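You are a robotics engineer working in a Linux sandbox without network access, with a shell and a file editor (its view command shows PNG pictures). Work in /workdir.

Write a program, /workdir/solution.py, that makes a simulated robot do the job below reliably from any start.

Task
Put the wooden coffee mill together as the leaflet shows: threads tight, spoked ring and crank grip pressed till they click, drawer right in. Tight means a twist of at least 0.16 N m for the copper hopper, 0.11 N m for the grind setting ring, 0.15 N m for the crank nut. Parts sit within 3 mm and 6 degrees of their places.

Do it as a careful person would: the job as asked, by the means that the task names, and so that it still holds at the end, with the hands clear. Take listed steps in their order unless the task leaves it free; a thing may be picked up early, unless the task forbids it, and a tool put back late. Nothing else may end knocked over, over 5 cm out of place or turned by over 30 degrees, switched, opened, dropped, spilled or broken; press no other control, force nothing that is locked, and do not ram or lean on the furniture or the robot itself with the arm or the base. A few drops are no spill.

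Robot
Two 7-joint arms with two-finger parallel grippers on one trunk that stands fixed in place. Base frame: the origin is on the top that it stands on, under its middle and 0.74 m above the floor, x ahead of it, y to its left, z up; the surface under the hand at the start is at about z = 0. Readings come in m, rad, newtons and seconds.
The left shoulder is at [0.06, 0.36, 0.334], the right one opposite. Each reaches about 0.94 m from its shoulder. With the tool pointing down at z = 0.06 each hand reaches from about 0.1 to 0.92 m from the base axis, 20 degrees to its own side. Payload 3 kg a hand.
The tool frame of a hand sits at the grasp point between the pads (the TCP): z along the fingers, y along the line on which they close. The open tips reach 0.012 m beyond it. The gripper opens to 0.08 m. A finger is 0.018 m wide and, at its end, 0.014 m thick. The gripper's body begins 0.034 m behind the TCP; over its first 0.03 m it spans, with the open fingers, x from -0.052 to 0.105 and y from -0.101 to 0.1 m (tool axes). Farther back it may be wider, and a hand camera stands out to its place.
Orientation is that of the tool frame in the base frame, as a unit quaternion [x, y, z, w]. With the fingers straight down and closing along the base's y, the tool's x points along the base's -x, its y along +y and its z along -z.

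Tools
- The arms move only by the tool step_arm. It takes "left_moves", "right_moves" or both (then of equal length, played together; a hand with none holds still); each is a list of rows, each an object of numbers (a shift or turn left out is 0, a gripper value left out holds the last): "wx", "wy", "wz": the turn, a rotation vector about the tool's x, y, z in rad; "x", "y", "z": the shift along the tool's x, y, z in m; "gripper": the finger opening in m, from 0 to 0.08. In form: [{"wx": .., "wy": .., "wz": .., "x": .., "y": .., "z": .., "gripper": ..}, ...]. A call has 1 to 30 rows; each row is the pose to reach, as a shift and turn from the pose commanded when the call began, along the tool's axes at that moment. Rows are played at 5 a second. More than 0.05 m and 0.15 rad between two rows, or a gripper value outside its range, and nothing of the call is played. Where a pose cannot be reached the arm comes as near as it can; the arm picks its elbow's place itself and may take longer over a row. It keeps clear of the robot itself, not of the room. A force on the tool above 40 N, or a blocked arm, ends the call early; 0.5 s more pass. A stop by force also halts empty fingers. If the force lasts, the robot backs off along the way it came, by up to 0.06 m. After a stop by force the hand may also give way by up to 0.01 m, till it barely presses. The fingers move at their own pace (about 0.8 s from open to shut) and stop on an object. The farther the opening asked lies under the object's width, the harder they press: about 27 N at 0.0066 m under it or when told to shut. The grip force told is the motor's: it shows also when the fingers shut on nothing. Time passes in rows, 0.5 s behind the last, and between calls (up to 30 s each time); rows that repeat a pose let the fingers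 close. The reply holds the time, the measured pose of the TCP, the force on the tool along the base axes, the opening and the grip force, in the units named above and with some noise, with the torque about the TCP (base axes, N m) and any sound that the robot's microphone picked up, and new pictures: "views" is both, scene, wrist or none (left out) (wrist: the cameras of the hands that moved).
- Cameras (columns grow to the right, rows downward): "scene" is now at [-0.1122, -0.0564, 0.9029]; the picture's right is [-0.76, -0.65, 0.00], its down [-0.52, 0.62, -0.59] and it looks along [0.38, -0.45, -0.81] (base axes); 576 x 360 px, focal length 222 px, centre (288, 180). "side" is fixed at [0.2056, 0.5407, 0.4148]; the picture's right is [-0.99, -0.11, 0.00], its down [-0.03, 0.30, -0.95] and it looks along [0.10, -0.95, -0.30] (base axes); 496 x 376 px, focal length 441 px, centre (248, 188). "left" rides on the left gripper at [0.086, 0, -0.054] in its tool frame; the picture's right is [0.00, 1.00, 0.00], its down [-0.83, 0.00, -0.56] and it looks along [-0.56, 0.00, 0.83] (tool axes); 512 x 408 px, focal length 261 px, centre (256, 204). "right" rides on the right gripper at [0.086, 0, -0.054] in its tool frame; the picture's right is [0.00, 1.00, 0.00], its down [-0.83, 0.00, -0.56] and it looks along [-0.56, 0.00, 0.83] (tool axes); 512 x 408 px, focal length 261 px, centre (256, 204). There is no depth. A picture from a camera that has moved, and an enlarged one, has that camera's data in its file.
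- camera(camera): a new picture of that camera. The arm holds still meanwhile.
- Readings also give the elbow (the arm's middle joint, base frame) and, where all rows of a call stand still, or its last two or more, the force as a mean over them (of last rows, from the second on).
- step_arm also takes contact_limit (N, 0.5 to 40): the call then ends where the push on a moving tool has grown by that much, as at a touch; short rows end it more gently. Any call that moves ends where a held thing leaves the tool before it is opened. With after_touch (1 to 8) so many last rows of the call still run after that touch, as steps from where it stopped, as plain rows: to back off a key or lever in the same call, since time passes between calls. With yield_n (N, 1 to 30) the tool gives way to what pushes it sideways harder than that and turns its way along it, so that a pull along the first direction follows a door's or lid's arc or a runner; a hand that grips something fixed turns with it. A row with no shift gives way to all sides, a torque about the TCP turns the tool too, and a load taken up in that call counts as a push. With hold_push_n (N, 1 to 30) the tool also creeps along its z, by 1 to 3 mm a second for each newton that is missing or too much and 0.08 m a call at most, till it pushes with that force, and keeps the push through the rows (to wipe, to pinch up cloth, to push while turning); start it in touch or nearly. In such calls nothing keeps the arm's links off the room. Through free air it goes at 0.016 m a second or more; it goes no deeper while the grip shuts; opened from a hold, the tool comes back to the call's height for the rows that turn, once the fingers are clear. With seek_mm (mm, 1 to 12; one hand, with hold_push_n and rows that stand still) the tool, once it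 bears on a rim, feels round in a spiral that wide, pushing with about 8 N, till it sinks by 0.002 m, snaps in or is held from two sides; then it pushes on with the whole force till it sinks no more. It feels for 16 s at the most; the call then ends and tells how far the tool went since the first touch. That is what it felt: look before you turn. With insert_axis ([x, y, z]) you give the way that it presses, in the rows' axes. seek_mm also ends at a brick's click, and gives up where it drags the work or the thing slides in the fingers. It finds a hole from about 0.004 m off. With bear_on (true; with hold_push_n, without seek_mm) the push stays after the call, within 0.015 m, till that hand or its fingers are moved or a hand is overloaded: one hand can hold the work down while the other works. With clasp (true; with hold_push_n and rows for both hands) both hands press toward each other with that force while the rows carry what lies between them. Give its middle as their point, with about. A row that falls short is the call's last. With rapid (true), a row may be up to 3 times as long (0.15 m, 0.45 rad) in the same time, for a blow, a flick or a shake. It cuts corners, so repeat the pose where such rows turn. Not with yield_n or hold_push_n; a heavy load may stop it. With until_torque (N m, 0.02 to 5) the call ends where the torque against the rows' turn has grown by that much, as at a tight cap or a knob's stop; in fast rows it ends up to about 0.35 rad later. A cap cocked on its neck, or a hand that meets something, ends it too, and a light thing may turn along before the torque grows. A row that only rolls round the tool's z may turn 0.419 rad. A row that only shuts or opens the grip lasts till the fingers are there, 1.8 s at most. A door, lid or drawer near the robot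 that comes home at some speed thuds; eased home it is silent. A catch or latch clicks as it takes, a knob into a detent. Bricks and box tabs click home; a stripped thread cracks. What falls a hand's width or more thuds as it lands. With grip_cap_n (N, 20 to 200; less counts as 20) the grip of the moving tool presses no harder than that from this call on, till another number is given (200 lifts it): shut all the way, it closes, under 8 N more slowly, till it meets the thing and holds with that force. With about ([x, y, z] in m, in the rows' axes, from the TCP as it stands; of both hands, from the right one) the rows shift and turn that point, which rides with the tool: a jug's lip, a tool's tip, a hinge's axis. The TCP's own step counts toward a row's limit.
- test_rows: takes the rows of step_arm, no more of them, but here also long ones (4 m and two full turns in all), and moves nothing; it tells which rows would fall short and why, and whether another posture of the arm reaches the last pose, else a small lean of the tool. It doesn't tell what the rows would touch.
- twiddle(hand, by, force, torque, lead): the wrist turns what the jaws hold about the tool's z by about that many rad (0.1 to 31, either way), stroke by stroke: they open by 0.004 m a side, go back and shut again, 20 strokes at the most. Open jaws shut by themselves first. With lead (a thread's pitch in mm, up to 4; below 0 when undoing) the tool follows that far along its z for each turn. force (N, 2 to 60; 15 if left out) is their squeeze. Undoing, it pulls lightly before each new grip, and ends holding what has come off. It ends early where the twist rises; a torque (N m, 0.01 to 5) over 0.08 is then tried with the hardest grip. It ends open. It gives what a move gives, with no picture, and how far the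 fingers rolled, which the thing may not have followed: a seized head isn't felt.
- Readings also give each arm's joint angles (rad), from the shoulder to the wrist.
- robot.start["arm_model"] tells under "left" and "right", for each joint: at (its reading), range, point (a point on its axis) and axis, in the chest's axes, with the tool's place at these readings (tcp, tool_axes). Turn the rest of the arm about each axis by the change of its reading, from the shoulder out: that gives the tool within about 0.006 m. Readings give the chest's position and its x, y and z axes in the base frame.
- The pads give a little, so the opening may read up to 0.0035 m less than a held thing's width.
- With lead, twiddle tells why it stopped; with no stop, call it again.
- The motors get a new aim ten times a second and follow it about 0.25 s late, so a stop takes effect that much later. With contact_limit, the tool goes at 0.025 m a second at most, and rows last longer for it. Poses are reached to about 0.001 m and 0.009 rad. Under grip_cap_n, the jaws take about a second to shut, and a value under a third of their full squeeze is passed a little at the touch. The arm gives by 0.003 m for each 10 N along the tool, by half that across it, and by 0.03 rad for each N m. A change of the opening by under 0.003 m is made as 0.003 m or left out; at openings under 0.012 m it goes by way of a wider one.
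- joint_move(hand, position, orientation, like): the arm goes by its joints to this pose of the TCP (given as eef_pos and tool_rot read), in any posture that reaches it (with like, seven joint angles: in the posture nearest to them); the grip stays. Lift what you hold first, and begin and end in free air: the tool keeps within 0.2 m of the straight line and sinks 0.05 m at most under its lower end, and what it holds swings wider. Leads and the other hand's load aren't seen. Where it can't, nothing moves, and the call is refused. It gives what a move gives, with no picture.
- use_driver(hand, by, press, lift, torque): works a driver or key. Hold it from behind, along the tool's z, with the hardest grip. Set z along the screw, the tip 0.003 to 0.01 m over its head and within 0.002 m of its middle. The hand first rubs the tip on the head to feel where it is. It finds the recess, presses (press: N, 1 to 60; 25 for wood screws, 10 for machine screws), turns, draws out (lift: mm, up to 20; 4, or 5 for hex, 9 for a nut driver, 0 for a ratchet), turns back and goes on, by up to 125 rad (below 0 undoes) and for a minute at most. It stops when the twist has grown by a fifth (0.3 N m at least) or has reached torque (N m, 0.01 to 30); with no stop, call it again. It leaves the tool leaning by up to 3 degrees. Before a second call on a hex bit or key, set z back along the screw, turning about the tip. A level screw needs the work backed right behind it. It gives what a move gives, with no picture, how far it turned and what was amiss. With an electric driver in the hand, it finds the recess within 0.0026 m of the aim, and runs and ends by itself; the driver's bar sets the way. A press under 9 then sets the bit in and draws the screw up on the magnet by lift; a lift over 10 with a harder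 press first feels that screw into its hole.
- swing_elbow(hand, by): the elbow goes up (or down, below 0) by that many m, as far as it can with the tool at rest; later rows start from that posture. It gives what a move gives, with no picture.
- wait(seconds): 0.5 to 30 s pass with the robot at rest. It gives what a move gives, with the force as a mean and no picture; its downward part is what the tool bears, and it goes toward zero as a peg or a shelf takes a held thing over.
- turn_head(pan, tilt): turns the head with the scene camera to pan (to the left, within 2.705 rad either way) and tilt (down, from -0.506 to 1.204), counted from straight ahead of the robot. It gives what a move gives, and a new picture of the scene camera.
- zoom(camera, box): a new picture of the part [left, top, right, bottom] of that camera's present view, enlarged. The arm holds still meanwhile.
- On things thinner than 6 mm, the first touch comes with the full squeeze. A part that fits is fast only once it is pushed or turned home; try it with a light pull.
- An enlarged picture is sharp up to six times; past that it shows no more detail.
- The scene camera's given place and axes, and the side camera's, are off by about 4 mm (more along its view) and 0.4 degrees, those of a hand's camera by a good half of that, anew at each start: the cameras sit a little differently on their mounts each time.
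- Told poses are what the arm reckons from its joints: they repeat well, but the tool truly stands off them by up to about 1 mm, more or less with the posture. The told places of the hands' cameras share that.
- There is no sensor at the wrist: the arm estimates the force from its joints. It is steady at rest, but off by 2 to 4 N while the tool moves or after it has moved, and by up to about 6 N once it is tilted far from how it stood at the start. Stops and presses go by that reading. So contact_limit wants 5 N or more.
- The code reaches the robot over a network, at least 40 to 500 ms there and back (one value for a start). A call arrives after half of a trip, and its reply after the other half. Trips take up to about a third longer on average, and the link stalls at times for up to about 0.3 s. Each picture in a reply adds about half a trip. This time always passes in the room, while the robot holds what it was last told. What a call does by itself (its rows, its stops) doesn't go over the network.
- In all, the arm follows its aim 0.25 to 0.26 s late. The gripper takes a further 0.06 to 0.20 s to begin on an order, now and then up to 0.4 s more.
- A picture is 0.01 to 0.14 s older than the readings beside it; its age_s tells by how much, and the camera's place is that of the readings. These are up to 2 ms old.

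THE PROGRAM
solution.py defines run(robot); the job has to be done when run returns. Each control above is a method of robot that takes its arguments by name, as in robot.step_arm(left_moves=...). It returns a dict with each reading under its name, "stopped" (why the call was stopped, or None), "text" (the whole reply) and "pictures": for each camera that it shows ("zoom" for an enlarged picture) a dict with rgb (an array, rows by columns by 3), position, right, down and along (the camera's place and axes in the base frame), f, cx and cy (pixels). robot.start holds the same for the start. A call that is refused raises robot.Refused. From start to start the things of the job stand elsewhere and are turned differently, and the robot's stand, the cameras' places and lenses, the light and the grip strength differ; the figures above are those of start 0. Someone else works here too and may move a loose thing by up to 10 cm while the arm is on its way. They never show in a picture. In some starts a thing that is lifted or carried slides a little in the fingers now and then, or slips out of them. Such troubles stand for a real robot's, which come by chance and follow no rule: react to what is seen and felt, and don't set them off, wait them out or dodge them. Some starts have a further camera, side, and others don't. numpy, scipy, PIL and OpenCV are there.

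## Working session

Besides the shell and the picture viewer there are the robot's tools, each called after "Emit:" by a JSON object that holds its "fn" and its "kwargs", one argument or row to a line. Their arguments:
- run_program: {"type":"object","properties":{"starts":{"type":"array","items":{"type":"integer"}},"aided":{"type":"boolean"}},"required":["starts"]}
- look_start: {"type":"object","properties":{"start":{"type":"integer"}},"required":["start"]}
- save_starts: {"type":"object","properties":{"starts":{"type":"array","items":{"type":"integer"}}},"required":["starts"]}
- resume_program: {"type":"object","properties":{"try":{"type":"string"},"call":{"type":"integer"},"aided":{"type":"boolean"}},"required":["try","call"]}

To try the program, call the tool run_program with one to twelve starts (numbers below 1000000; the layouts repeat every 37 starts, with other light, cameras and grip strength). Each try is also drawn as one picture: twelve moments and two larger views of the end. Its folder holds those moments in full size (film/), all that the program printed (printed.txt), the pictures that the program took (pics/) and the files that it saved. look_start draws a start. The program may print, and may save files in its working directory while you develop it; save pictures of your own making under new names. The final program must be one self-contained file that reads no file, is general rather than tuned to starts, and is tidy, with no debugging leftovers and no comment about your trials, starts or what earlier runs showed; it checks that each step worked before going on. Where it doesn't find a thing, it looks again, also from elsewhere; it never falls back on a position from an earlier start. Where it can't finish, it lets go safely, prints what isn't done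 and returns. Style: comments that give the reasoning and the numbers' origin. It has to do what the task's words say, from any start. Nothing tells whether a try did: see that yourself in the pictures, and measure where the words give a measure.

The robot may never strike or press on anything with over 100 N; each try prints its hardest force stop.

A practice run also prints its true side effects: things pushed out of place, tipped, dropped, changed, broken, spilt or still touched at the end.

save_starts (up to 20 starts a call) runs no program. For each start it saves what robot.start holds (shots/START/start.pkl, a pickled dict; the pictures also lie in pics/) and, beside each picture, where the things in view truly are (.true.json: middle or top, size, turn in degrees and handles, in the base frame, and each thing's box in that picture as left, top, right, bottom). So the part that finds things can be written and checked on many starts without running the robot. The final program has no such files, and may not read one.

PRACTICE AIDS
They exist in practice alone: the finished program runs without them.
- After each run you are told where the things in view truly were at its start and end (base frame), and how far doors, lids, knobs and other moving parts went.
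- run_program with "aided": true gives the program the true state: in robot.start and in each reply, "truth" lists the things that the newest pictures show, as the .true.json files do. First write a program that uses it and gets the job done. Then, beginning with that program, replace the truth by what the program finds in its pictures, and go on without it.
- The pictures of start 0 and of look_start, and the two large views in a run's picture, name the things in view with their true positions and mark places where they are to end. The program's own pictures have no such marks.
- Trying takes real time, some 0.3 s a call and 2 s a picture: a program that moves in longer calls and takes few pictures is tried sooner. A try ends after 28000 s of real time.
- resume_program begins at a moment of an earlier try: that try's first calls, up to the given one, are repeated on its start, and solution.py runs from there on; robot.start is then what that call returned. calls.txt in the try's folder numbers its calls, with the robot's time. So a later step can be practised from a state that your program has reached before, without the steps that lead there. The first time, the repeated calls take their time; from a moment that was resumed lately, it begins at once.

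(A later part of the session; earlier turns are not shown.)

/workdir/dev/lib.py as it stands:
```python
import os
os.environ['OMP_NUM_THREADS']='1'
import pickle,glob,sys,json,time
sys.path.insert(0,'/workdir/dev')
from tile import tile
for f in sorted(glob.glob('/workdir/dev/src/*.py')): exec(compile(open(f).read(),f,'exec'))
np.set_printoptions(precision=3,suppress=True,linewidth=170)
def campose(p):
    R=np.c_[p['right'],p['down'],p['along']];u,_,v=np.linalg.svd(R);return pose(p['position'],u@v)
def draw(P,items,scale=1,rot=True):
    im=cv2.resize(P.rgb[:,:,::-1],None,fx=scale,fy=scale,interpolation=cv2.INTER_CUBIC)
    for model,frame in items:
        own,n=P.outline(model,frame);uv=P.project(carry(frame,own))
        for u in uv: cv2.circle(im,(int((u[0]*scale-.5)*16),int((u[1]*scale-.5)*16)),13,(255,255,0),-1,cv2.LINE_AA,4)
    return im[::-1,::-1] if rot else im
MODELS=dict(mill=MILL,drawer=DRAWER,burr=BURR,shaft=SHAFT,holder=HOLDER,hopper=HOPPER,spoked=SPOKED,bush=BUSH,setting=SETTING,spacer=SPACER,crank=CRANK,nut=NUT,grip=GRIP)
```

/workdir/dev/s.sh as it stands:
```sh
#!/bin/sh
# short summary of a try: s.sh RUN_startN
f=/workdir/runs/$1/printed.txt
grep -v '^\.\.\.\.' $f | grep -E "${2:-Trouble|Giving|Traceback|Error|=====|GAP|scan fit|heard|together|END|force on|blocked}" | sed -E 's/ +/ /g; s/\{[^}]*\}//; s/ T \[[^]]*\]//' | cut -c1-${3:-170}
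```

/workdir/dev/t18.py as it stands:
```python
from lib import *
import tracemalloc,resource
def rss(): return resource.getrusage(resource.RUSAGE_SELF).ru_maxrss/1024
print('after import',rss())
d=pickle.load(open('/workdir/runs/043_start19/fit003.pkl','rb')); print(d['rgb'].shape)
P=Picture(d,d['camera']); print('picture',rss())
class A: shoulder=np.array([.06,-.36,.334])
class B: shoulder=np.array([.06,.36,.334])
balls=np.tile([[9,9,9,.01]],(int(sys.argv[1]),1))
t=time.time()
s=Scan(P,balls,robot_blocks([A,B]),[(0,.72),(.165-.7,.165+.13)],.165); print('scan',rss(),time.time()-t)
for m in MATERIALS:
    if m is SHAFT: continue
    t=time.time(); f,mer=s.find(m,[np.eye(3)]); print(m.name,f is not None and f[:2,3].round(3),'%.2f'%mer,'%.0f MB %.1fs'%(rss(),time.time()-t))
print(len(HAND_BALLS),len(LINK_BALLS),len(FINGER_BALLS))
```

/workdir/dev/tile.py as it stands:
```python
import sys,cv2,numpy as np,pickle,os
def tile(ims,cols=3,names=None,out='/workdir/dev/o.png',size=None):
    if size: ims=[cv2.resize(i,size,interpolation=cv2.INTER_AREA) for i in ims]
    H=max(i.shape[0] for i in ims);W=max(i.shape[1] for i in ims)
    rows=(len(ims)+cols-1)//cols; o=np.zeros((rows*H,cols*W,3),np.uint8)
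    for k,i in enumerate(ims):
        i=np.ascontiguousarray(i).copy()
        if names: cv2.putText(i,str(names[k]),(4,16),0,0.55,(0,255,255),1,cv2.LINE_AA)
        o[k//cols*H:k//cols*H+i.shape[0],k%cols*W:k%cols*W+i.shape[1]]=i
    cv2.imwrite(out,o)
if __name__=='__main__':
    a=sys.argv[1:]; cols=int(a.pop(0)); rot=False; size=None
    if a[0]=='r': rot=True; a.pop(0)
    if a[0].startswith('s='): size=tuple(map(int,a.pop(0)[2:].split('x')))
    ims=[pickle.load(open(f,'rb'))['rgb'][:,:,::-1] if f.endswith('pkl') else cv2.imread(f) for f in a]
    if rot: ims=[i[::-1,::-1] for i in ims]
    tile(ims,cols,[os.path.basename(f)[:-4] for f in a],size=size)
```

```bash
cd /workdir; sh dev/s.sh 043_start26 . 260 | grep -v "fit0.*mill at\|in hand moved\|touch$" | tail -75
```

```text
[666] scan fit112 right crank 0.00 | missing ['crank'] 0s
[669] scan fit113 right crank 0.00 | missing ['crank'] 0s
Trouble: no free way for the right arm. Trying again.
[683] fit114 mill at [ 341.36 -116.56 -0.24] yaw -80.7 tilt 0.0 share 0.89 ERR [0.4 0.4] along 0.4 side s
[683] scan fit115 None holde 0.96 crank 0.55 grip 0.83 t84 nut 0.87 | missing ['crank', 'crank grip'] 17s
[688] scan fit116 right crank 0.61 grip 0.82 t84 | missing ['crank'] 12s
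[694] scan fit117 left crank 0.00 | missing ['crank'] 0s
[700] scan fit118 right crank 0.00 | missing ['crank'] 0s
[703] scan fit119 right crank 0.00 | missing ['crank'] 0s
[709] scan fit120 left crank 0.00 | missing ['crank'] 0s
[717] scan fit121 right crank 0.64 | missing ['crank'] 3s
[721] scan fit122 right crank 0.00 | missing ['crank'] 0s
[724] scan fit123 right crank 0.00 | missing ['crank'] 0s
[727] scan fit124 right crank 0.55 | missing ['crank'] 2s
[735] scan fit125 left crank 0.00 | missing ['crank'] 0s
[739] scan fit126 left crank 0.00 | missing ['crank'] 0s
[743] scan fit127 left crank 0.00 | missing ['crank'] 0s
[751] scan fit128 right crank 0.00 | missing ['crank'] 0s
[757] scan fit129 left crank 0.00 | missing ['crank'] 0s
[762] scan fit130 left crank 0.00 | missing ['crank'] 0s
[769] scan fit131 right crank 0.00 | missing ['crank'] 0s
[773] scan fit132 right crank 0.00 | missing ['crank'] 1s
[777] scan fit133 right crank 0.00 | missing ['crank'] 0s
[780] scan fit134 right crank 0.00 | missing ['crank'] 0s
[790] scan fit135 right crank 0.00 | missing ['crank'] 0s
[797] step_arm r  [-350.9 93. 849.4] F [1.1, -1.1, 0.4] w 80.2 | right hand out of reach, approached as far as the arm can: row 1 (row 1: the arm would meet the robot's body; short by 0.013 m and 0.035 rad)
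Trouble: the right arm was stopped on its way. Trying again.
[800] step_arm r  [-350.8 93. 849.5] F [1.1, -1.2, 0.4] w 80.2 | right hand out of reach, approached as far as the arm can: row 1 (row 1: the arm would meet the robot's body; short by 0.021 m and 0.087 rad)
Trouble: the right arm was stopped on its way. Trying again.
[803] step_arm r  [-350.8 93. 849.5] F [1.2, -1.2, 0.4] w 80.2 | right hand out of reach, approached as far as the arm can: row 1 (row 1: the arm would meet the robot's body; short by 0.036 m and 0.087 rad)
Trouble: the right arm was stopped on its way. Trying again.
[811] scan fit136 right crank 0.61 | missing ['crank'] 2s
[818] scan fit137 left crank 0.00 | missing ['crank'] 0s
[821] scan fit138 left crank 0.00 | missing ['crank'] 0s
[828] scan fit139 right crank 0.00 | missing ['crank'] 0s
[834] scan fit140 left crank 0.00 | missing ['crank'] 0s
[840] scan fit141 right crank 0.00 | missing ['crank'] 0s
[843] scan fit142 right crank 0.00 | missing ['crank'] 0s
[846] scan fit143 right crank 0.00 | missing ['crank'] 0s
[850] scan fit144 right crank 0.00 | missing ['crank'] 0s
[854] scan fit145 right crank 0.62 | missing ['crank'] 2s
[858] scan fit146 right crank 0.58 | missing ['crank'] 2s
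[863] scan fit147 right crank 0.00 | missing ['crank'] 0s
[869] scan fit148 left crank 0.00 | missing ['crank'] 0s
[874] scan fit149 left crank 0.46 | missing ['crank'] 1s
[882] scan fit150 right crank 0.00 | missing ['crank'] 0s
[886] scan fit151 right crank 0.58 | missing ['crank'] 2s
[893] scan fit152 left crank 0.00 | missing ['crank'] 0s
[901] scan fit153 right crank 0.58 | missing ['crank'] 3s
[905] scan fit154 right crank 0.00 | missing ['crank'] 0s
[912] scan fit155 left crank 0.00 | missing ['crank'] 0s
[916] scan fit156 left crank 0.00 | missing ['crank'] 0s
[922] scan fit157 right crank 0.00 | missing ['crank'] 0s
[928] scan fit158 left crank 0.00 | missing ['crank'] 0s
[932] scan fit159 left crank 0.00 | missing ['crank'] 0s
[939] scan fit160 right crank 0.00 | missing ['crank'] 0s
[943] scan fit161 right crank 0.00 | missing ['crank'] 0s
[949] scan fit162 left crank 0.00 | missing ['crank'] 0s
[954] step_arm r  [115.1 -30.5 882.4] F [5.3, 0.9, -2.2] w 80.2 | right hand out of reach, approached as far as the arm can: row 4 (row 4: the arm would meet the robot's body; short by 0.024 m and 0.052 rad)
Trouble: the right arm was stopped on its way. Trying again.
[970] fit163 mill at [ 341.11 -116.72 -0.44] yaw -80.6 tilt 0.0 share 0.90 ERR [0.1 0.3] along 0.1 side s
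[970] scan fit164 None holde 0.97 crank 0.53 grip 0.82 t84 nut 0.87 | missing ['crank', 'crank grip'] 12s
[975] scan fit165 right crank 0.63 grip 0.82 t84 | missing ['crank'] 8s
[982] scan fit166 left crank 0.00 | missing ['crank'] 0s
[988] scan fit167 right crank 0.00 | missing ['crank'] 0s
[991] scan fit168 right crank 0.00 | missing ['crank'] 0s
[997] scan fit169 left crank 0.00 | missing ['crank'] 0s
[1005] scan fit170 right crank 0.67 | missing [] 1s
[1012] fit171 mill at [ 341.73 -116.67 -0.3 ] yaw -80.8 tilt 0.0 share 0.89 ERR [0.7 0.3] along 0.7 side l
[1013] square 3.2 pic 172
[1013] plan crank None uses [('l', 0.7), ('l', 0.7), ('r', 1.0)] 1.2s
[1013] move crank right cost 3.3+0.6 w7 pitch 20 skew 0 in way [] [0.06 0.06] -> [0.38 0.05] 2.9s
[1019] fit173 crank at [54.56 72.73 0.14] yaw -2.4 tilt 0.0 share 0.55 ERR [-1.5 10.2] along 4.5 side r
Giving up: the fingers did not close on the crank. Not done: crank, crank nut, crank grip
[1029] END real 4089
```

```bash
cd /workdir/dev; sed -i 's/robot_blocks(\[A,B\])/[b for b in robot_blocks([A,B]) if b[1][2]<.2]/' t18.py; python3 t18.py 148; cd ..; sh dev/s.sh 043_start26 . 260 | grep -n -B32 -A12 "crank slipped" | cut -c1-250; python3 dev/tile.py 3 runs/043_start26/fit116*.jpg runs/043_start26/fit121*.jpg runs/043_start26/fit170*.jpg runs/043_start26/fit173*.jpg runs/043_start26/fit145*.jpg runs/043_start26/fit124*.jpg
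```

```text
after import 95.01171875
(1080, 1728, 3)
picture 100.38671875
scan 193.5390625 1.1108412742614746
mill body [ 0.39  -0.129] 0.92 197 MB 5.7s
shaft holder [ 0.458 -0.276] 0.91 197 MB 4.0s
drawer [ 0.222 -0.244] 0.84 197 MB 5.5s
copper hopper [0.293 0.095] 0.90 197 MB 0.3s
spoked ring [0.458 0.135] 0.85 198 MB 1.1s
crank [ 0.13 -0.07] 0.88 198 MB 6.0s
ring burr [ 0.204 -0.132] 0.76 198 MB 1.1s
grind setting ring [ 0.273 -0.118] 0.88 198 MB 0.3s
crank grip [0.195 0.111] 0.51 198 MB 0.6s
crank nut [ 0.447 -0.007] 0.90 198 MB 0.4s
bronze bush [ 0.502 -0.385] 0.78 198 MB 0.5s
crank spacer [ 0.493 -0.181] 0.75 198 MB 1.2s
35 27 6
144-[457] ===== screw_on grind setting ring t 1283 real 2160
145-[457] plan grind setting ring left cost 2.6+1.6 w40 pitch 0 skew 0 in way [] uses [('l', 1.6), ('r', 2.3)] 3.1s
146-[463] fit076 grind setting ring at [342. 26.8 0.05] yaw 0.0 tilt 0.0 share 0.94 ERR [-0. -0.2] along -0.1 side l
147-[473] fit077 in hand moved [ 0.1 0.02 -0.14] [ 0.02 -0.24 -0. ] [0.89, 0.9, 0.9, 0.81]
148-[474] fit078 mill at [ 341.61 -116.45 -0.2 ] yaw -80.5 tilt 0.0 share 0.90 ERR [0.6 0.6] along 0.7 side l
149-[475] fit079 burr shaft at [ 341.42 -116.51 57.8 ] yaw -80.5 tilt 0.0 share 0.88 ERR [0.4 0.5] along 0.6 side l
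150-[475] guide [-0.18 -0.06 -0. ] turn 0
151-[477] step_arm l  [ 341.5 -116.5 157.7] F [0.6, -0.4, 1.6] w 37.6 | stopped in row 24 (left hand): touch
152-[478] step_arm l  [ 341.4 -116.6 157.7] F [0.7, -0.3, 1.8] w 37.6 | stopped in row 4 (left hand): touch
153-[478] landed grind setting ring [ 0.18 -0.27 136.84]
154-[479] twiddle l  [ 341.4 -116.5 154.5] F [-0.3, -1.9, -0.1] w 57.8 | fingers rolled: 15.882 / strokes: 6
155-[480] twiddle l  [ 341.3 -116.4 153. ] F [0.3, -0.9, -0.3] w 37.6 | fingers rolled: 3.019 / strokes: 4 / stopped: it has come off its thread and is still held
156-[481] twiddle l  [ 341.5 -115.9 152.8] F [-0.5, 0.2, -0.4] w 57.8 | fingers rolled: 0.0 / strokes: 2 / stopped: the twist at the wrist rose to the torque asked for
157-[491] fit080 mill at [ 341.59 -116.6 -0.28] yaw -80.7 tilt 0.0 share 0.89 ERR [0.6 0.4] along 0.6 side l
158-[492] fit081 grind setting ring at [ 341.51 -116.22 131.47] yaw -60.7 tilt 0.0 share 0.96 ERR [ 0.5 -0.2] along 0.5 side l
159-[492] GAP grind setting ring -0.3
160-[492] ===== put_on crank spacer t 1484 real 2417
161-[492] plan crank spacer left cost 2.6+1.2 w20 pitch 20 skew 0 in way [] uses [('l', 1.2), ('r', 1.4)] 1.8s
162-[496] fit082 crank spacer at [424.12 -1.07 0.01] yaw 0.0 tilt 0.0 share 0.89 ERR [ 0.1 -0.1] along 0.1 side l
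163-[504] fit083 in hand moved [0.01 0.02 0.09] [ 0.11 -0.44 0.05] [0.87, 0.91, 0.9, 0.91]
164-[505] fit084 mill at [ 341.35 -116.49 0.24] yaw -80.7 tilt 0.0 share 0.91 ERR [0.3 0.5] along 0.3 side l
165-[506] fit085 burr shaft at [ 341.14 -116.58 58.24] yaw -80.7 tilt 0.0 share 0.90 ERR [0.1 0.4] along 0.3 side l
166-[506] guide [-0.21 -0.09 -0. ] turn 0
167-[509] step_arm l  [ 340.6 -114.8 167.6] F [0.3, 0.8, 2.0] w 18.6 | stopped in row 6 (left hand): touch
168-[510] step_arm l  [ 340.3 -114.5 167.6] F [0.1, 0.6, 1.4] w 18.6 | stopped in row 4 (left hand): touch
169-[510] landed crank spacer [ 0.01 0. 151.6 ]
170-[512] ===== put_on crank t 1560 real 2494
171-[518] fit086 mill at [ 341.87 -116.23 -0.04] yaw -80.7 tilt 0.0 share 0.88 ERR [0.9 0.8] along 0.9 side r
172-[519] square 6.3 pic 87
173-[519] plan crank right cost 3.1+1.3 w18 pitch -20 skew 0 in way [] uses [('r', 0.8), ('r', 0.6), ('l', 1.1)] 1.0s
174-[527] fit088 crank at [112.95 68.68 0.09] yaw 155.3 tilt 0.0 share 0.92 ERR [1.2 0.7] along -0.9 side r
175-[531] step_arm r  [114.5 67.9 73.9] F [-0.7, 0.7, -0.2] w 0.0 | stopped in row 5 (right hand): the held thing left the tool; the commanded pose is now the measured one
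176:Trouble: the crank slipped out of the fingers. Trying again.
177-[538] scan fit089 right crank 0.62 | missing ['crank'] 3s
178-[547] scan fit090 left crank 0.00 | missing ['crank'] 0s
179-[554] scan fit091 right crank 0.00 | missing ['crank'] 0s
180-[560] scan fit092 left crank 0.00 | missing ['crank'] 0s
181-[566] scan fit093 right crank 0.00 | missing ['crank'] 0s
182-[569] scan fit094 right crank 0.00 | missing ['crank'] 0s
183-[572] scan fit095 right crank 0.00 | missing ['crank'] 0s
184-[577] scan fit096 left crank 0.00 | missing ['crank'] 0s
185-[586] scan fit097 right crank 0.59 | missing ['crank'] 4s
186-[591] scan fit098 right crank 0.00 | missing ['crank'] 0s
187-[596] scan fit099 right crank 0.59 | missing ['crank'] 2s
188-[605] scan fit100 left crank 0.38 | missing ['crank'] 3s
```

View /workdir/dev/o.png

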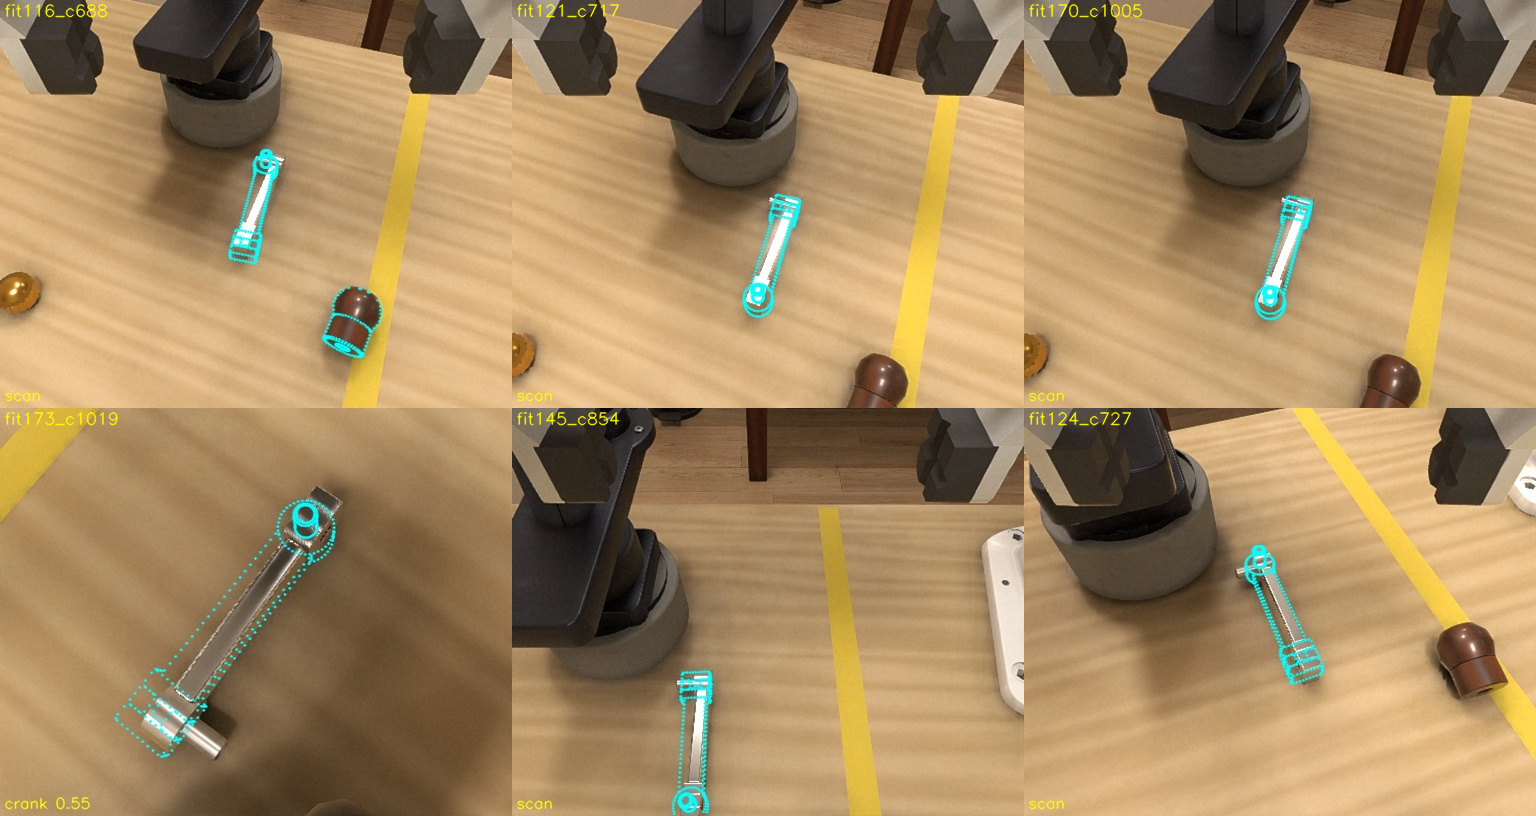

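```bash
cd /workdir; cat dev/src/20_parts.py
```

```text
class Model:
    """The shape of a part. Its origin is under its middle as it stands upright."""

    def __init__(self, name, solids, bulk=None, round_=True):
        self.name, self.solids, self.round = name, solids, round_
        self.skin = np.vstack([carry(solid.frame, solid.skin()) for solid in solids])
        self.low, self.high = self.skin.min(0), self.skin.max(0)
        self.middle, self.size = (self.low + self.high) / 2, norm(self.high - self.low)
        self.radius, self.height = norm(self.skin[:, :2]).max(), self.high[2]
        if round_:
            self.middle[:2] = 0
            self.size = np.hypot(2 * self.radius, self.height)
        # As an obstacle it is a few blocks, as a load a few balls.
        self.bulk = bulk or [round_block(np.eye(4), self.radius, (0, self.height))]
        cells = np.unique(np.round(self.skin / 0.025), axis=0, return_inverse=True)[1].ravel()
        groups = [self.skin[cells == k] for k in range(cells.max() + 1)]
        self.balls = np.array([[*g.mean(0), norm(g - g.mean(0)).max() + MM] for g in groups])

    def resting(self, rot):
        """The pose in which the part, turned like this, has its middle over the origin and touches the table."""
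        depth = max(solid.reach(solid.frame[:3, :3].T @ -rot[2]) - rot[2] @ solid.frame[:3, 3]
                    for solid in self.solids)
        return pose(np.r_[-(rot @ self.middle)[:2], depth], rot)

    @property
    def on_side(self):
        """How a round part is turned when it has fallen over: with its middle as low as can be."""
        return min(turn(1, np.arange(70, 110) * DEG), key=lambda rot: carry(self.resting(rot), self.middle)[2])


def joined(name, members):
    """One model made of (model, pose) members."""
    solids = []
    for model, frame in members:
        for solid in map(copy.copy, model.solids):
            solid.frame = frame @ solid.frame
            solids.append(solid)
    return Model(name, solids, round_=False)


def box(x, y, z):
    return box_block(np.eye(4), *np.array([x, y, z]) * MM)


def drum(radius, z, x=0):
    return round_block(pose((x * MM, 0, 0)), radius * MM, np.array(z) * MM)


def tube(inner, outer, low, high, chamfer=0.7):
    c = chamfer
    return [(inner + c, low), (outer - c, low), (outer, low + c), (outer, high - c),
            (outer - c, high), (inner + c, high), (inner, high - c), (inner, low + c)]


def lid(inner, outer, high, chamfer=0.7):
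    """The chamfered top of a section, from the outside in."""
    return tube(inner, outer, 0, high, chamfer)[3:7]


def pin(radius, low, high, chamfer=0.7):
    return [(radius, low), (radius, high - chamfer), (radius - chamfer, high), (0, high)]


# All sizes in mm, measured by laying these shapes on enlarged pictures of the parts.
# The mill opens to its -y. The drawer's knob is at its -y, the crank's hub is its origin.
MILL = Model("mill body", [
    Brick((-64.8, 64.8), (-64.8, 64.8), (0, 9.7)), Brick((-52, 52), (-52, 52), (63.5, 70)),
    Brick((-52, -38.2), (-52, 52), (10, 63.5)), Brick((38.2, 52), (-52, 52), (10, 63.5)),
    Brick((-38.2, 38.2), (-52, 52), (48, 63.5)), Brick((-38.2, 38.2), (40, 52), (10, 48)),
    Lathe([(21.4, 70), (25.6, 70)] + lid(21.4, 25.6, 80, 1)),
    Lathe([(0, 70), (4.5, 70), (0, 70.05)])]
    + [Lathe([(0, 70), (3.3, 70), (2.3, 71.4), (0, 72)], pose((x, y, 0)))
       for x, y in itertools.product((-0.0433, 0.0433), repeat=2)],
    [box((-65, 65), (-65, 65), (0, 10)), box((-52, 52), (-52, 52), (0, 70)), drum(25.6, (0, 80))], False)
DRAWER = Model("drawer", [
    Brick((-37, 37), (-32, 56.5), (0, 4)), Brick((-37, -33.3), (-32, 56.5), (0, 34.7)),
    Brick((33.3, 37), (-32, 56.5), (0, 34.7)), Brick((-37, 37), (52.8, 56.5), (0, 34.7)),
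    Brick((-37, 37), (-32, -28.3), (0, 34.7)), Brick((-44, 44), (-37.7, -32), (0, 44)),
    Lathe([(0, 0), (4, 0), (4, 8.2), (9, 11.8), (9, 15.5), (5, 18.9), (0, 19.5)],
          pose((0, -0.0377, 0.019), turn(0, np.pi / 2)))],
    [box((-37, 37), (-32, 57), (0, 35)), box((-44, 44), (-38, -32), (0, 44)),
     box((-9, 9), (-57, -38), (10, 28))], False)
BURR = Model("ring burr", [Lathe(tube(15, 21, 0, 20, 1))])
SHAFT = Model("burr shaft", [
    Lathe([(0, 0), (3.3, 0), (4, 0.7), (4, 14), (13.8, 14), (13.8, 17.7), (6.6, 33.8), (0, 33.8)]),
    Lathe([(0, 33.8), (4, 33.8), (4, 103.5), (0, 103.5)]),
    Lathe([(0, 112.5)] + pin(2.45, 112.5, 125, 0.9))],
    [drum(14, (0, 34)), drum(4, (0, 125))])
SQUARE = Model("shaft's square", [Brick((-2.65, 2.65), (-2.65, 2.65), (103.5, 112.5))], round_=False)
HOLDER = Model("shaft holder", [      # its origin is under the hole for the shaft
    Brick((-30, 100), (-28, 28), (0, 16.2)),
    Lathe([(0, 16.2)] + pin(3.7, 16.2, 28, 0.3), pose((0.07, 0, 0)))],
    [box((-30, 100), (-28, 28), (0, 16)), drum(4, (0, 28), 70)], False)
HOPPER = Model("copper hopper", [
    Lathe([(26, 0), (29.6, 0)] + lid(26, 29.6, 55) + [(26, 29), (18, 21.5), (18, 20.5), (26, 20.5)])])
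SPOKED = Model("spoked ring", [
    Lathe([(22.1, 0), (25.6, 0), (25.6, 5), (28.9, 5), (29.6, 5.7)] + lid(22.1, 29.6, 12)),
    Lathe(tube(7.3, 11.6, 3, 20))], [drum(29.6, (0, 12)), drum(11.6, (0, 20))])
BUSH = Model("bronze bush", [
    Lathe([(4.3, 0), (6.3, 0), (6.9, 0.6), (6.9, 15.2), (9.3, 15.2), (10, 15.9)] + lid(4.3, 10, 23))])
SETTING = Model("grind setting ring", [
    Lathe([(12, 0), (19.9, 0), (19.9, 15.5), (18.9, 16.2), (19.4, 16.8)] + lid(4.4, 19.4, 20)
          + [(4.4, 16), (12, 16)])])
SPACER = Model("crank spacer", [Lathe(tube(4.4, 10, 0, 9))])
CRANK_LENGTH = 0.072
CRANK = Model("crank", [
    Brick((-9, -3.25), (-9, 9), (0, 10)), Brick((3.25, 9), (-9, 9), (0, 10)),
    Brick((-3.25, 3.25), (-9, -3.25), (0, 10)), Brick((-3.25, 3.25), (3.25, 9), (0, 10)),
    Brick((9, 66), (-6.7, 6.7), (1.2, 8.7)),
    Lathe([(0, 0), (9, 0), (9, 10)] + pin(3.5, 10, 23), pose((CRANK_LENGTH, 0, 0)))],
    [box((-9, 81), (-9, 9), (0, 10)), drum(3.5, (0, 23), 72)], False)
NUT = Model("crank nut", [
    Lathe([(2.5, 0), (6.1, 0), (6.1, 4), (12.2, 4), (12.2, 13.5), (11.5, 14), (8.6, 14), (7.8, 15.6),
           (6.4, 16.9), (4.6, 17.8), (2.4, 18.3), (0, 18.5), (0, 12), (2.5, 12)])])
GRIP = Model("crank grip", [
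    Lathe([(3.9, 0), (11.3, 0), (12, 0.7), (12, 14.6), (11.6, 15.2), (14.4, 22.3), (14.3, 26.5), (11.6, 32.8),
           (9, 34.9), (4.5, 36.7), (0, 37.1), (0, 13), (3.9, 13)])])
# The leaflets are A3 sheets that lean back by 30 degrees; the origin is under the lower edge.
SHEET = [(0, -210, 4), (0, 210, 4), (150, 210, 262), (150, -210, 262)]
LEAFLET = Model("leaflet", [Wire(list(zip(SHEET, SHEET[1:] + SHEET[:1])))], round_=False)
# The inner edges of the posts beside the mill's opening.
POSTS = Model("mill's opening", [Wire([[(x, -52.5, 14), (x, -52.5, 46)] for x in (-38.2, 38.2)])], round_=False)

# Tints against the table, measured in pictures: hue and its spread in degrees, and least strength.
STEEL, BEECH, WALNUT, COPPER = (-135, 20, 0.075), (22, 20, 0.045), (39, 15, 0.09), (26, 13, 0.13)
GREEN, ROSEWOOD, BRASS = (178, 20, 0.3), (-15, 30, 0.07), (62, 16, 0.1)
GLARE, BLACK = "glare", "black"
# Large parts are looked for first.
MATERIALS = {MILL: (STEEL, WALNUT, BRASS, GLARE), HOLDER: (BEECH,), DRAWER: (BEECH, ROSEWOOD, BRASS),
             SHAFT: (STEEL, GLARE, BLACK), HOPPER: (COPPER, GLARE), SPOKED: (STEEL,), CRANK: (STEEL, GLARE),
             BURR: (STEEL, GLARE, BLACK), SETTING: (GREEN,), GRIP: (ROSEWOOD, GLARE), NUT: (BRASS, GLARE),
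             BUSH: (COPPER, GLARE), SPACER: (STEEL, GLARE)}


class Thing:
    """A part, and where it is believed to be (None: not known)."""

    def __init__(self, model, frame=None):
        self.model, self.frame = model, frame
        self.hint = None        # where to look first when it is lost
        self.upset = False      # whether it may have fallen over
        self.failures = []      # the (arm, hold) pairs that have gone wrong with it

    def lose(self, place, upset=True):
        self.frame, self.hint, self.upset = None, place, upset

    @property
    def middle(self):
        return carry(self.frame, self.model.middle)

    @property
    def blocks(self):
        return [(self.frame @ middle, half, radius) for middle, half, radius in self.model.bulk]

    @property
    def lies(self):
        return tilt_of(self.frame) > 0.5

    def __str__(self):
        return self.model.name
```

```bash
cd /workdir; sh dev/s.sh 043_start20 . 230 | grep -n -A75 "===== put_on crank grip" | cut -c1-200 | head -120
```

```text
169:[522] ===== put_on crank grip t 1849 real 2843
170-[522] plan crank grip None uses [('r', 0.5), ('l', 1.3)] 0.4s
171-[522] move crank grip left cost 2.8+2.1 w37 pitch 0 skew 0 in way [] [ 0.27 -0.01] -> [ 0.37 -0.08] 13.0s
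172-[530] fit089 crank grip at [266.41 -11.59 11.96] yaw -179.8 tilt 84.0 share 0.94 ERR [0.1 0.4] along 0.2 side l
173-[539] fit090 in hand moved [-0.76 -0.21 0.34] [0.76 0.02 2.33] [0.93, 0.92, 0.92, 0.91]
174-[545] fit091 crank grip at [365.69 -95.46 11.97] yaw 60.2 tilt 84.0 share 0.96 ERR [-0.2 -0.5] along -0.2 side l
175-[545] plan crank grip None uses [('r', 0.5), ('l', 1.2)] 0.4s
176-[545] move crank grip right cost 1.9+1.1 w29 pitch -35 skew 0 in way [] [ 0.37 -0.1 ] -> [ 0.38 -0.08] 4.1s
177-[553] fit092 crank grip at [365.71 -95.28 11.96] yaw 59.8 tilt 84.0 share 0.94 ERR [-0.1 -0.4] along 0.4 side r
178-[561] fit093 in hand moved [-0.22 -0.2 0.59] [ 0.36 -1.19 -0.03] [0.97, 0.97, 0.97, 0.97]
179-[567] fit094 crank grip at [375.62 -77.37 -0.18] yaw -120.0 tilt 0.0 share 0.93 ERR [-0.4 0.6] along -0.4 side r
180-[567] plan crank grip right cost 3.0+0.7 w29 pitch 0 skew 0 in way [] uses [('r', 0.7), ('l', 1.3)] 1.0s
181-[572] fit095 crank grip at [375.81 -78.19 -0.05] yaw -120.0 tilt 0.0 share 0.89 ERR [-0.2 -0.2] along 0.0 side r
182-[581] fit096 in hand moved [-0.64 -0.09 0.39] [ 0.27 -1.82 -0. ] [0.96, 0.96, 0.97, 0.97]
183-[582] fit097 mill at [ 404.47 -213.63 0.19] yaw -80.7 tilt 0.0 share 0.75 ERR [-0.5 -0.6] along -0.5 side r
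184-[583] fit098 crank at [ 406.31 -210.86 161.19] yaw 97.1 tilt 0.0 share 0.24 ERR [-30.1 13.9] along -30.9 side r
185-[585] landed crank grip [-71.93 3.04 170.11]
186-[586] step_arm r  [ 395.9 -142.1 197.2] F [0.7, -1.4, 1.3] w 42.3 | heard: thud
187-[587] ===== close_catches t 2025 real 3030
188-[592] fit099 mill at [ 404.21 -212.39 -0.24] yaw -80.5 tilt 0.0 share 0.76 ERR [-0.8 0.6] along -0.9 side r
189-[603] fit100 mill at [ 404.54 -213.43 -0.15] yaw -80.7 tilt 0.0 share 0.79 ERR [-0.5 -0.4] along -0.3 side r
190-[606] step_arm r  [ 405.1 -213.4 182.3] F [-0.6, -0.9, 1.2] w 30.8 | stopped in row 4 (right hand): touch
191-[607] step_arm r  [ 405.2 -213.2 182.1] F [0.1, -1.4, 0.8] w 30.8 | stopped in row 5 (right hand): touch
192-[611] step_arm r  [ 405.8 -212.7 181.7] F [-2.2, -0.9, 16.9] w 30.4 | heard: pop
193-[623] fit101 mill at [ 405.54 -212.08 0.14] yaw -81.4 tilt 0.0 share 0.63 ERR [0.5 0.9] along -1.0 side r
194-[634] fit102 mill at [ 405.34 -212.91 -0.07] yaw -80.4 tilt 0.0 share 0.72 ERR [0.3 0.1] along -0.2 side l
195-[642] step_arm l  [ 404.9 -214.4 164.1] F [-0.6, 1.2, 3.5] w 31.5 | stopped in row 4 (left hand): the force on the tool passed its limit at 40 N (the readings are from after the stop); the command
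196-[649] fit103 mill at [ 404.05 -212.26 -0.28] yaw -80.5 tilt 0.0 share 0.71 ERR [-1. 0.7] along -1.0 side l
197-[660] fit104 mill at [ 405.13 -212.9 0.12] yaw -81.0 tilt 0.0 share 0.79 ERR [0.1 0.1] along 0.1 side r
198-[663] step_arm r  [ 405.5 -212.3 181.5] F [-0.4, -1.4, -0.2] w 31.1 | stopped in row 5 (right hand): touch
199-[664] step_arm r  [ 404.7 -213.3 164.3] F [-1.2, -0.1, 1.0] w 30.8 | stopped in row 25 (right hand): touch
200-[665] step_arm r  [ 405. -212.9 164.2] F [-1.3, -0.4, 0.3] w 31.1 | stopped in row 3 (right hand): touch
201-[679] fit105 mill at [ 405.47 -212.86 -0.14] yaw -80.5 tilt 0.0 share 0.78 ERR [0.5 0.1] along 0.5 side r
202-[680] fit106 spoked ring at [ 405.52 -212.54 119.77] yaw 79.5 tilt 0.0 share 0.95 ERR [-0.5 0.5] along -0.5 side r
203-[680] GAP spoked ring -0.1
204-[681] fit107 crank grip at [ 396.35 -141.51 177.63] yaw 97.3 tilt 0.0 share 0.14 ERR [ 44.4 -104.5] along 44.2 side r
205-Trouble: the crank grip is not seen in its place. Trying again.
206-[688] fit108 mill at [ 404.69 -211.91 -0.29] yaw -80.4 tilt 0.0 share 0.76 ERR [-0.3 1.1] along -1.1 side r
207-[699] fit109 mill at [ 405.23 -212.8 -0.56] yaw -80.6 tilt 0.0 share 0.73 ERR [0.2 0.2] along -0.2 side l
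208-[702] step_arm l  [ 405.2 -212.9 164. ] F [-1.2, 1.0, 3.3] w 31.1 | stopped in row 19 (left hand): touch
209-[719] fit110 mill at [ 404.48 -212.42 -0.12] yaw -80.6 tilt 0.0 share 0.73 ERR [-0.5 0.6] along -0.7 side l
210-[730] fit111 mill at [ 405.01 -212.89 0.45] yaw -80.8 tilt 0.0 share 0.80 ERR [0. 0.1] along 0.1 side r
211-[741] step_arm r  [ 405.8 -212.2 164. ] F [-1.0, -1.8, 3.8] w 30.8 | stopped in row 3 (right hand): the force on the tool passed its limit at 41 N (the readings are from after the stop); the comma
212-[747] fit112 mill at [ 404.77 -212.04 -0.46] yaw -80.6 tilt 0.0 share 0.72 ERR [-0.2 1. ] along -1.0 side l
213-[757] fit113 mill at [ 405.72 -213.29 0.2 ] yaw -81.0 tilt 0.0 share 0.80 ERR [ 0.7 -0.3] along -0.2 side r
214-[760] step_arm r  [ 406.2 -213.6 164.2] F [-1.7, -1.3, 0.8] w 30.8 | stopped in row 19 (right hand): touch
215-[773] fit114 mill at [ 405.62 -213.16 -0.16] yaw -80.7 tilt 0.0 share 0.76 ERR [-0.4 -0.2] along -0.4 side r
216-[774] fit115 spoked ring at [ 405.59 -213.05 119.2 ] yaw 79.3 tilt 0.0 share 0.90 ERR [-0.4 -0.1] along -0.4 side r
217-[774] GAP spoked ring -0.6
218-[775] fit116 crank grip at [ 396.77 -141.71 177.75] yaw 97.1 tilt 0.0 share 0.14 ERR [ 44.8 -104.7] along 45.3 side r
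219-Trouble: the crank grip is not seen in its place. Trying again.
220-[791] fit117 mill at [ 404.77 -212.84 -0.3 ] yaw -81.3 tilt 0.0 share 0.83 ERR [-1.2 0.2] along -1.2 side s
221-[791] scan fit118 None holde 0.95 | missing [] 8s
222-[795] fit119 mill at [ 405.06 -212.14 -0.27] yaw -80.5 tilt 0.0 share 0.76 ERR [-0.9 0.9] along -1.1 side r
223-[806] fit120 mill at [ 406.05 -212.64 -0.51] yaw -80.5 tilt 0.0 share 0.74 ERR [0. 0.4] along -0.3 side l
224-[809] step_arm l  [ 406.3 -213.2 181.9] F [2.2, 2.4, 3.4] w 31.1 | stopped in row 4 (left hand): touch
225-[810] step_arm l  [ 406.8 -213.3 181.8] F [1.8, 1.6, 3.4] w 31.1 | stopped in row 7 (left hand): touch
226-[830] fit121 mill at [ 405.45 -211.89 0.19] yaw -80.2 tilt 0.0 share 0.71 ERR [-0.5 1.1] along -1.2 side r
227-[840] fit122 mill at [ 405.89 -213.15 -0.01] yaw -80.5 tilt 0.0 share 0.75 ERR [-0.1 -0.2] along 0.2 side l
228-[843] step_arm l  [ 405.9 -213. 165.2] F [-0.5, 0.7, 4.4] w 30.8 | stopped in row 18 (left hand): touch
229-[860] fit123 mill at [ 404.68 -212.35 -0.21] yaw -80.5 tilt 0.0 share 0.69 ERR [-1.3 1.7] along -2.0 side l
230-[871] fit124 mill at [ 405.32 -212.87 -0.38] yaw -79.9 tilt 0.0 share 0.68 ERR [-0.7 1.1] along -1.2 side r
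231-[874] step_arm r  [ 406.3 -212.3 182.6] F [-1.4, -0.5, 3.2] w 31.5 | stopped in row 5 (right hand): touch
232-[875] step_arm r  [ 405.7 -212.2 182.7] F [-1.1, -0.6, 2.3] w 31.5 | stopped in row 6 (right hand): touch
233-[889] fit125 mill at [ 406.4 -213.34 0.3 ] yaw -81.1 tilt 0.0 share 0.81 ERR [0.4 0.7] along 0.4 side r
234-[890] fit126 spoked ring at [ 406.37 -213.37 120.09] yaw 78.9 tilt 0.0 share 0.94 ERR [0.4 0.6] along 0.4 side r
235-[890] GAP spoked ring -0.2
236-[891] fit127 crank grip at [ 397.99 -141.84 173.7 ] yaw 96.7 tilt 0.0 share 0.10 ERR [ 46. -104.8] along 46.3 side r
237-Trouble: the crank grip is not seen in its place. Trying again.
238-[898] fit128 mill at [ 405.18 -211.97 0.02] yaw -80.4 tilt 0.0 share 0.73 ERR [-0.8 2. ] along -2.2 side r
239-[909] fit129 mill at [ 406.07 -213.61 0.06] yaw -80.3 tilt 0.0 share 0.74 ERR [0.1 0.4] along -0.4 side l
240-[929] fit130 mill at [ 405.42 -212.17 -0.09] yaw -80.6 tilt 0.0 share 0.72 ERR [-0.6 1.8] along -1.9 side l
241-[940] fit131 mill at [ 405.53 -213.78 -0.07] yaw -80.5 tilt 0.0 share 0.71 ERR [-0.5 0.2] along -0.3 side r
242-[943] step_arm r  [ 406.4 -213.3 182.7] F [-1.4, -0.6, 2.7] w 30.8 | stopped in row 5 (right hand): touch
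243-[944] step_arm r  [ 406.1 -213.2 182.8] F [-0.5, -2.3, 2.2] w 30.8 | stopped in row 5 (right hand): touch
244-[960] fit132 mill at [ 405.6 -212.05 0.21] yaw -80.4 tilt 0.0 share 0.73 ERR [-0.4 2. ] along -2.0 side r
```

```bash
cd /workdir; sh dev/s.sh 043_start20 . 230 | sed -n 140,169p | cut -c1-200; python3 dev/tile.py 3 runs/043_start20/fit08[5-8]*.jpg runs/043_start20/fit09[7-8]*.jpg; sed -n 515,590p runs/043_start20/calls.txt | cut -c1-150 | head -5
```

```text
[447] ===== put_on crank t 1447 real 2242
[451] fit075 mill at [ 405.48 -213.71 -0.04] yaw -80.8 tilt 0.0 share 0.87 ERR [ 0.5 -0.7] along 0.5 side r
[452] square 6.2 pic 76
[452] plan crank left cost 2.5+1.1 w18 pitch 0 skew 0 in way [] uses [('r', 0.6), ('l', 1.1)] 0.7s
[460] fit077 crank at [200.88 -64.25 0.12] yaw -26.0 tilt 0.0 share 0.87 ERR [-0.8 -0. ] along -0.7 side l
[469] fit078 in hand moved [-0.23 -0.03 -0.15] [ 0.08 -0.3 0.27] [0.91, 0.9, 0.77, 0.67]
[470] fit079 mill at [ 404.63 -213.31 0.09] yaw -80.6 tilt 0.0 share 0.85 ERR [-0.4 -0.3] along -0.4 side l
[471] fit080 burr shaft at [ 405.07 -213.51 58.09] yaw -80.6 tilt 0.0 share 0.83 ERR [0.1 0.5] along 0.1 side l
[471] guide [ 0.44 -0.2 0. ] turn 3
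[474] step_arm l  [ 405.2 -213.6 174.6] F [-0.1, -0.4, 1.9] w 17.8 | stopped in row 8 (left hand): touch
[475] landed crank [ 0.38 0.81 161.06]
[477] ===== screw_on crank nut t 1538 real 2363
[477] plan crank nut right cost 1.1+0.5 w24 pitch 0 skew 0 in way [] uses [('r', 0.5)] 0.7s
[485] fit081 crank nut at [408.3 20.08 0.08] yaw 0.0 tilt 0.0 share 0.83 ERR [0.3 0.1] along 0.1 side r
[493] fit082 in hand moved [-0.18 -0.1 -0.11] [ 0.06 -1.44 0. ] [0.84, 0.84, 0.86, 0.74]
[494] fit083 mill at [ 404.63 -213.28 -0.6 ] yaw -80.7 tilt 0.0 share 0.83 ERR [-0.4 -0.3] along 0.4 side r
[495] fit084 burr shaft at [ 405.04 -213.07 57.4 ] yaw -80.7 tilt 0.0 share 0.87 ERR [ 0. -0.1] along -0.0 side r
[495] guide [0.41 0.21 0. ] turn 0
[497] step_arm r  [ 405.2 -213. 192.2] F [-1.0, -2.1, 1.8] w 23.4 | stopped in row 23 (right hand): touch
[498] landed crank nut [ 0.04 0.59 176.61]
[502] twiddle r  [ 404.2 -213.7 189.7] F [-1.7, 0.2, 0.9] w 37.4 | fingers rolled: 21.118 / strokes: 7
[503] twiddle r  [ 403.5 -213.3 187.3] F [-1.8, -1.0, 0.5] w 37.4 | fingers rolled: 15.882 / strokes: 6
[504] twiddle r  [ 403.7 -212.8 186.7] F [-0.7, -2.4, 1.4] w 37.1 | fingers rolled: 6.929 / strokes: 5 / stopped: the twist at the wrist rose to the torque asked for
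[505] twiddle r  [ 404.2 -213.1 185.8] F [-1.2, -1.1, 0.4] w 36.7 | fingers rolled: 0.524 / strokes: 2 / stopped: the twist at the wrist rose to the torque asked for
[517] fit085 mill at [ 404.78 -213.27 -0.08] yaw -80.6 tilt 0.0 share 0.83 ERR [-0.2 -0.3] along -0.2 side r
[518] fit086 crank at [ 404.56 -212.71 161.08] yaw 97.1 tilt 0.4 share 0.81 
[521] fit087 mill at [ 404.68 -213.17 -0.04] yaw -80.5 tilt 0.0 share 0.85 ERR [-0.3 -0.2] along -0.3 side r
[522] fit088 crank nut at [ 404.66 -212.94 171.18] yaw 119.5 tilt 0.0 share 0.73 ERR [-0.3 0.1] along -0.3 side r
[522] GAP crank nut 0.2
[522] ===== put_on crank grip t 1849 real 2843
515 1826.1 s joint_move
516 1827.8 s wait
517 1828.3 s zoom
518 1840.0 s zoom
519 1847.8 s joint_move
```

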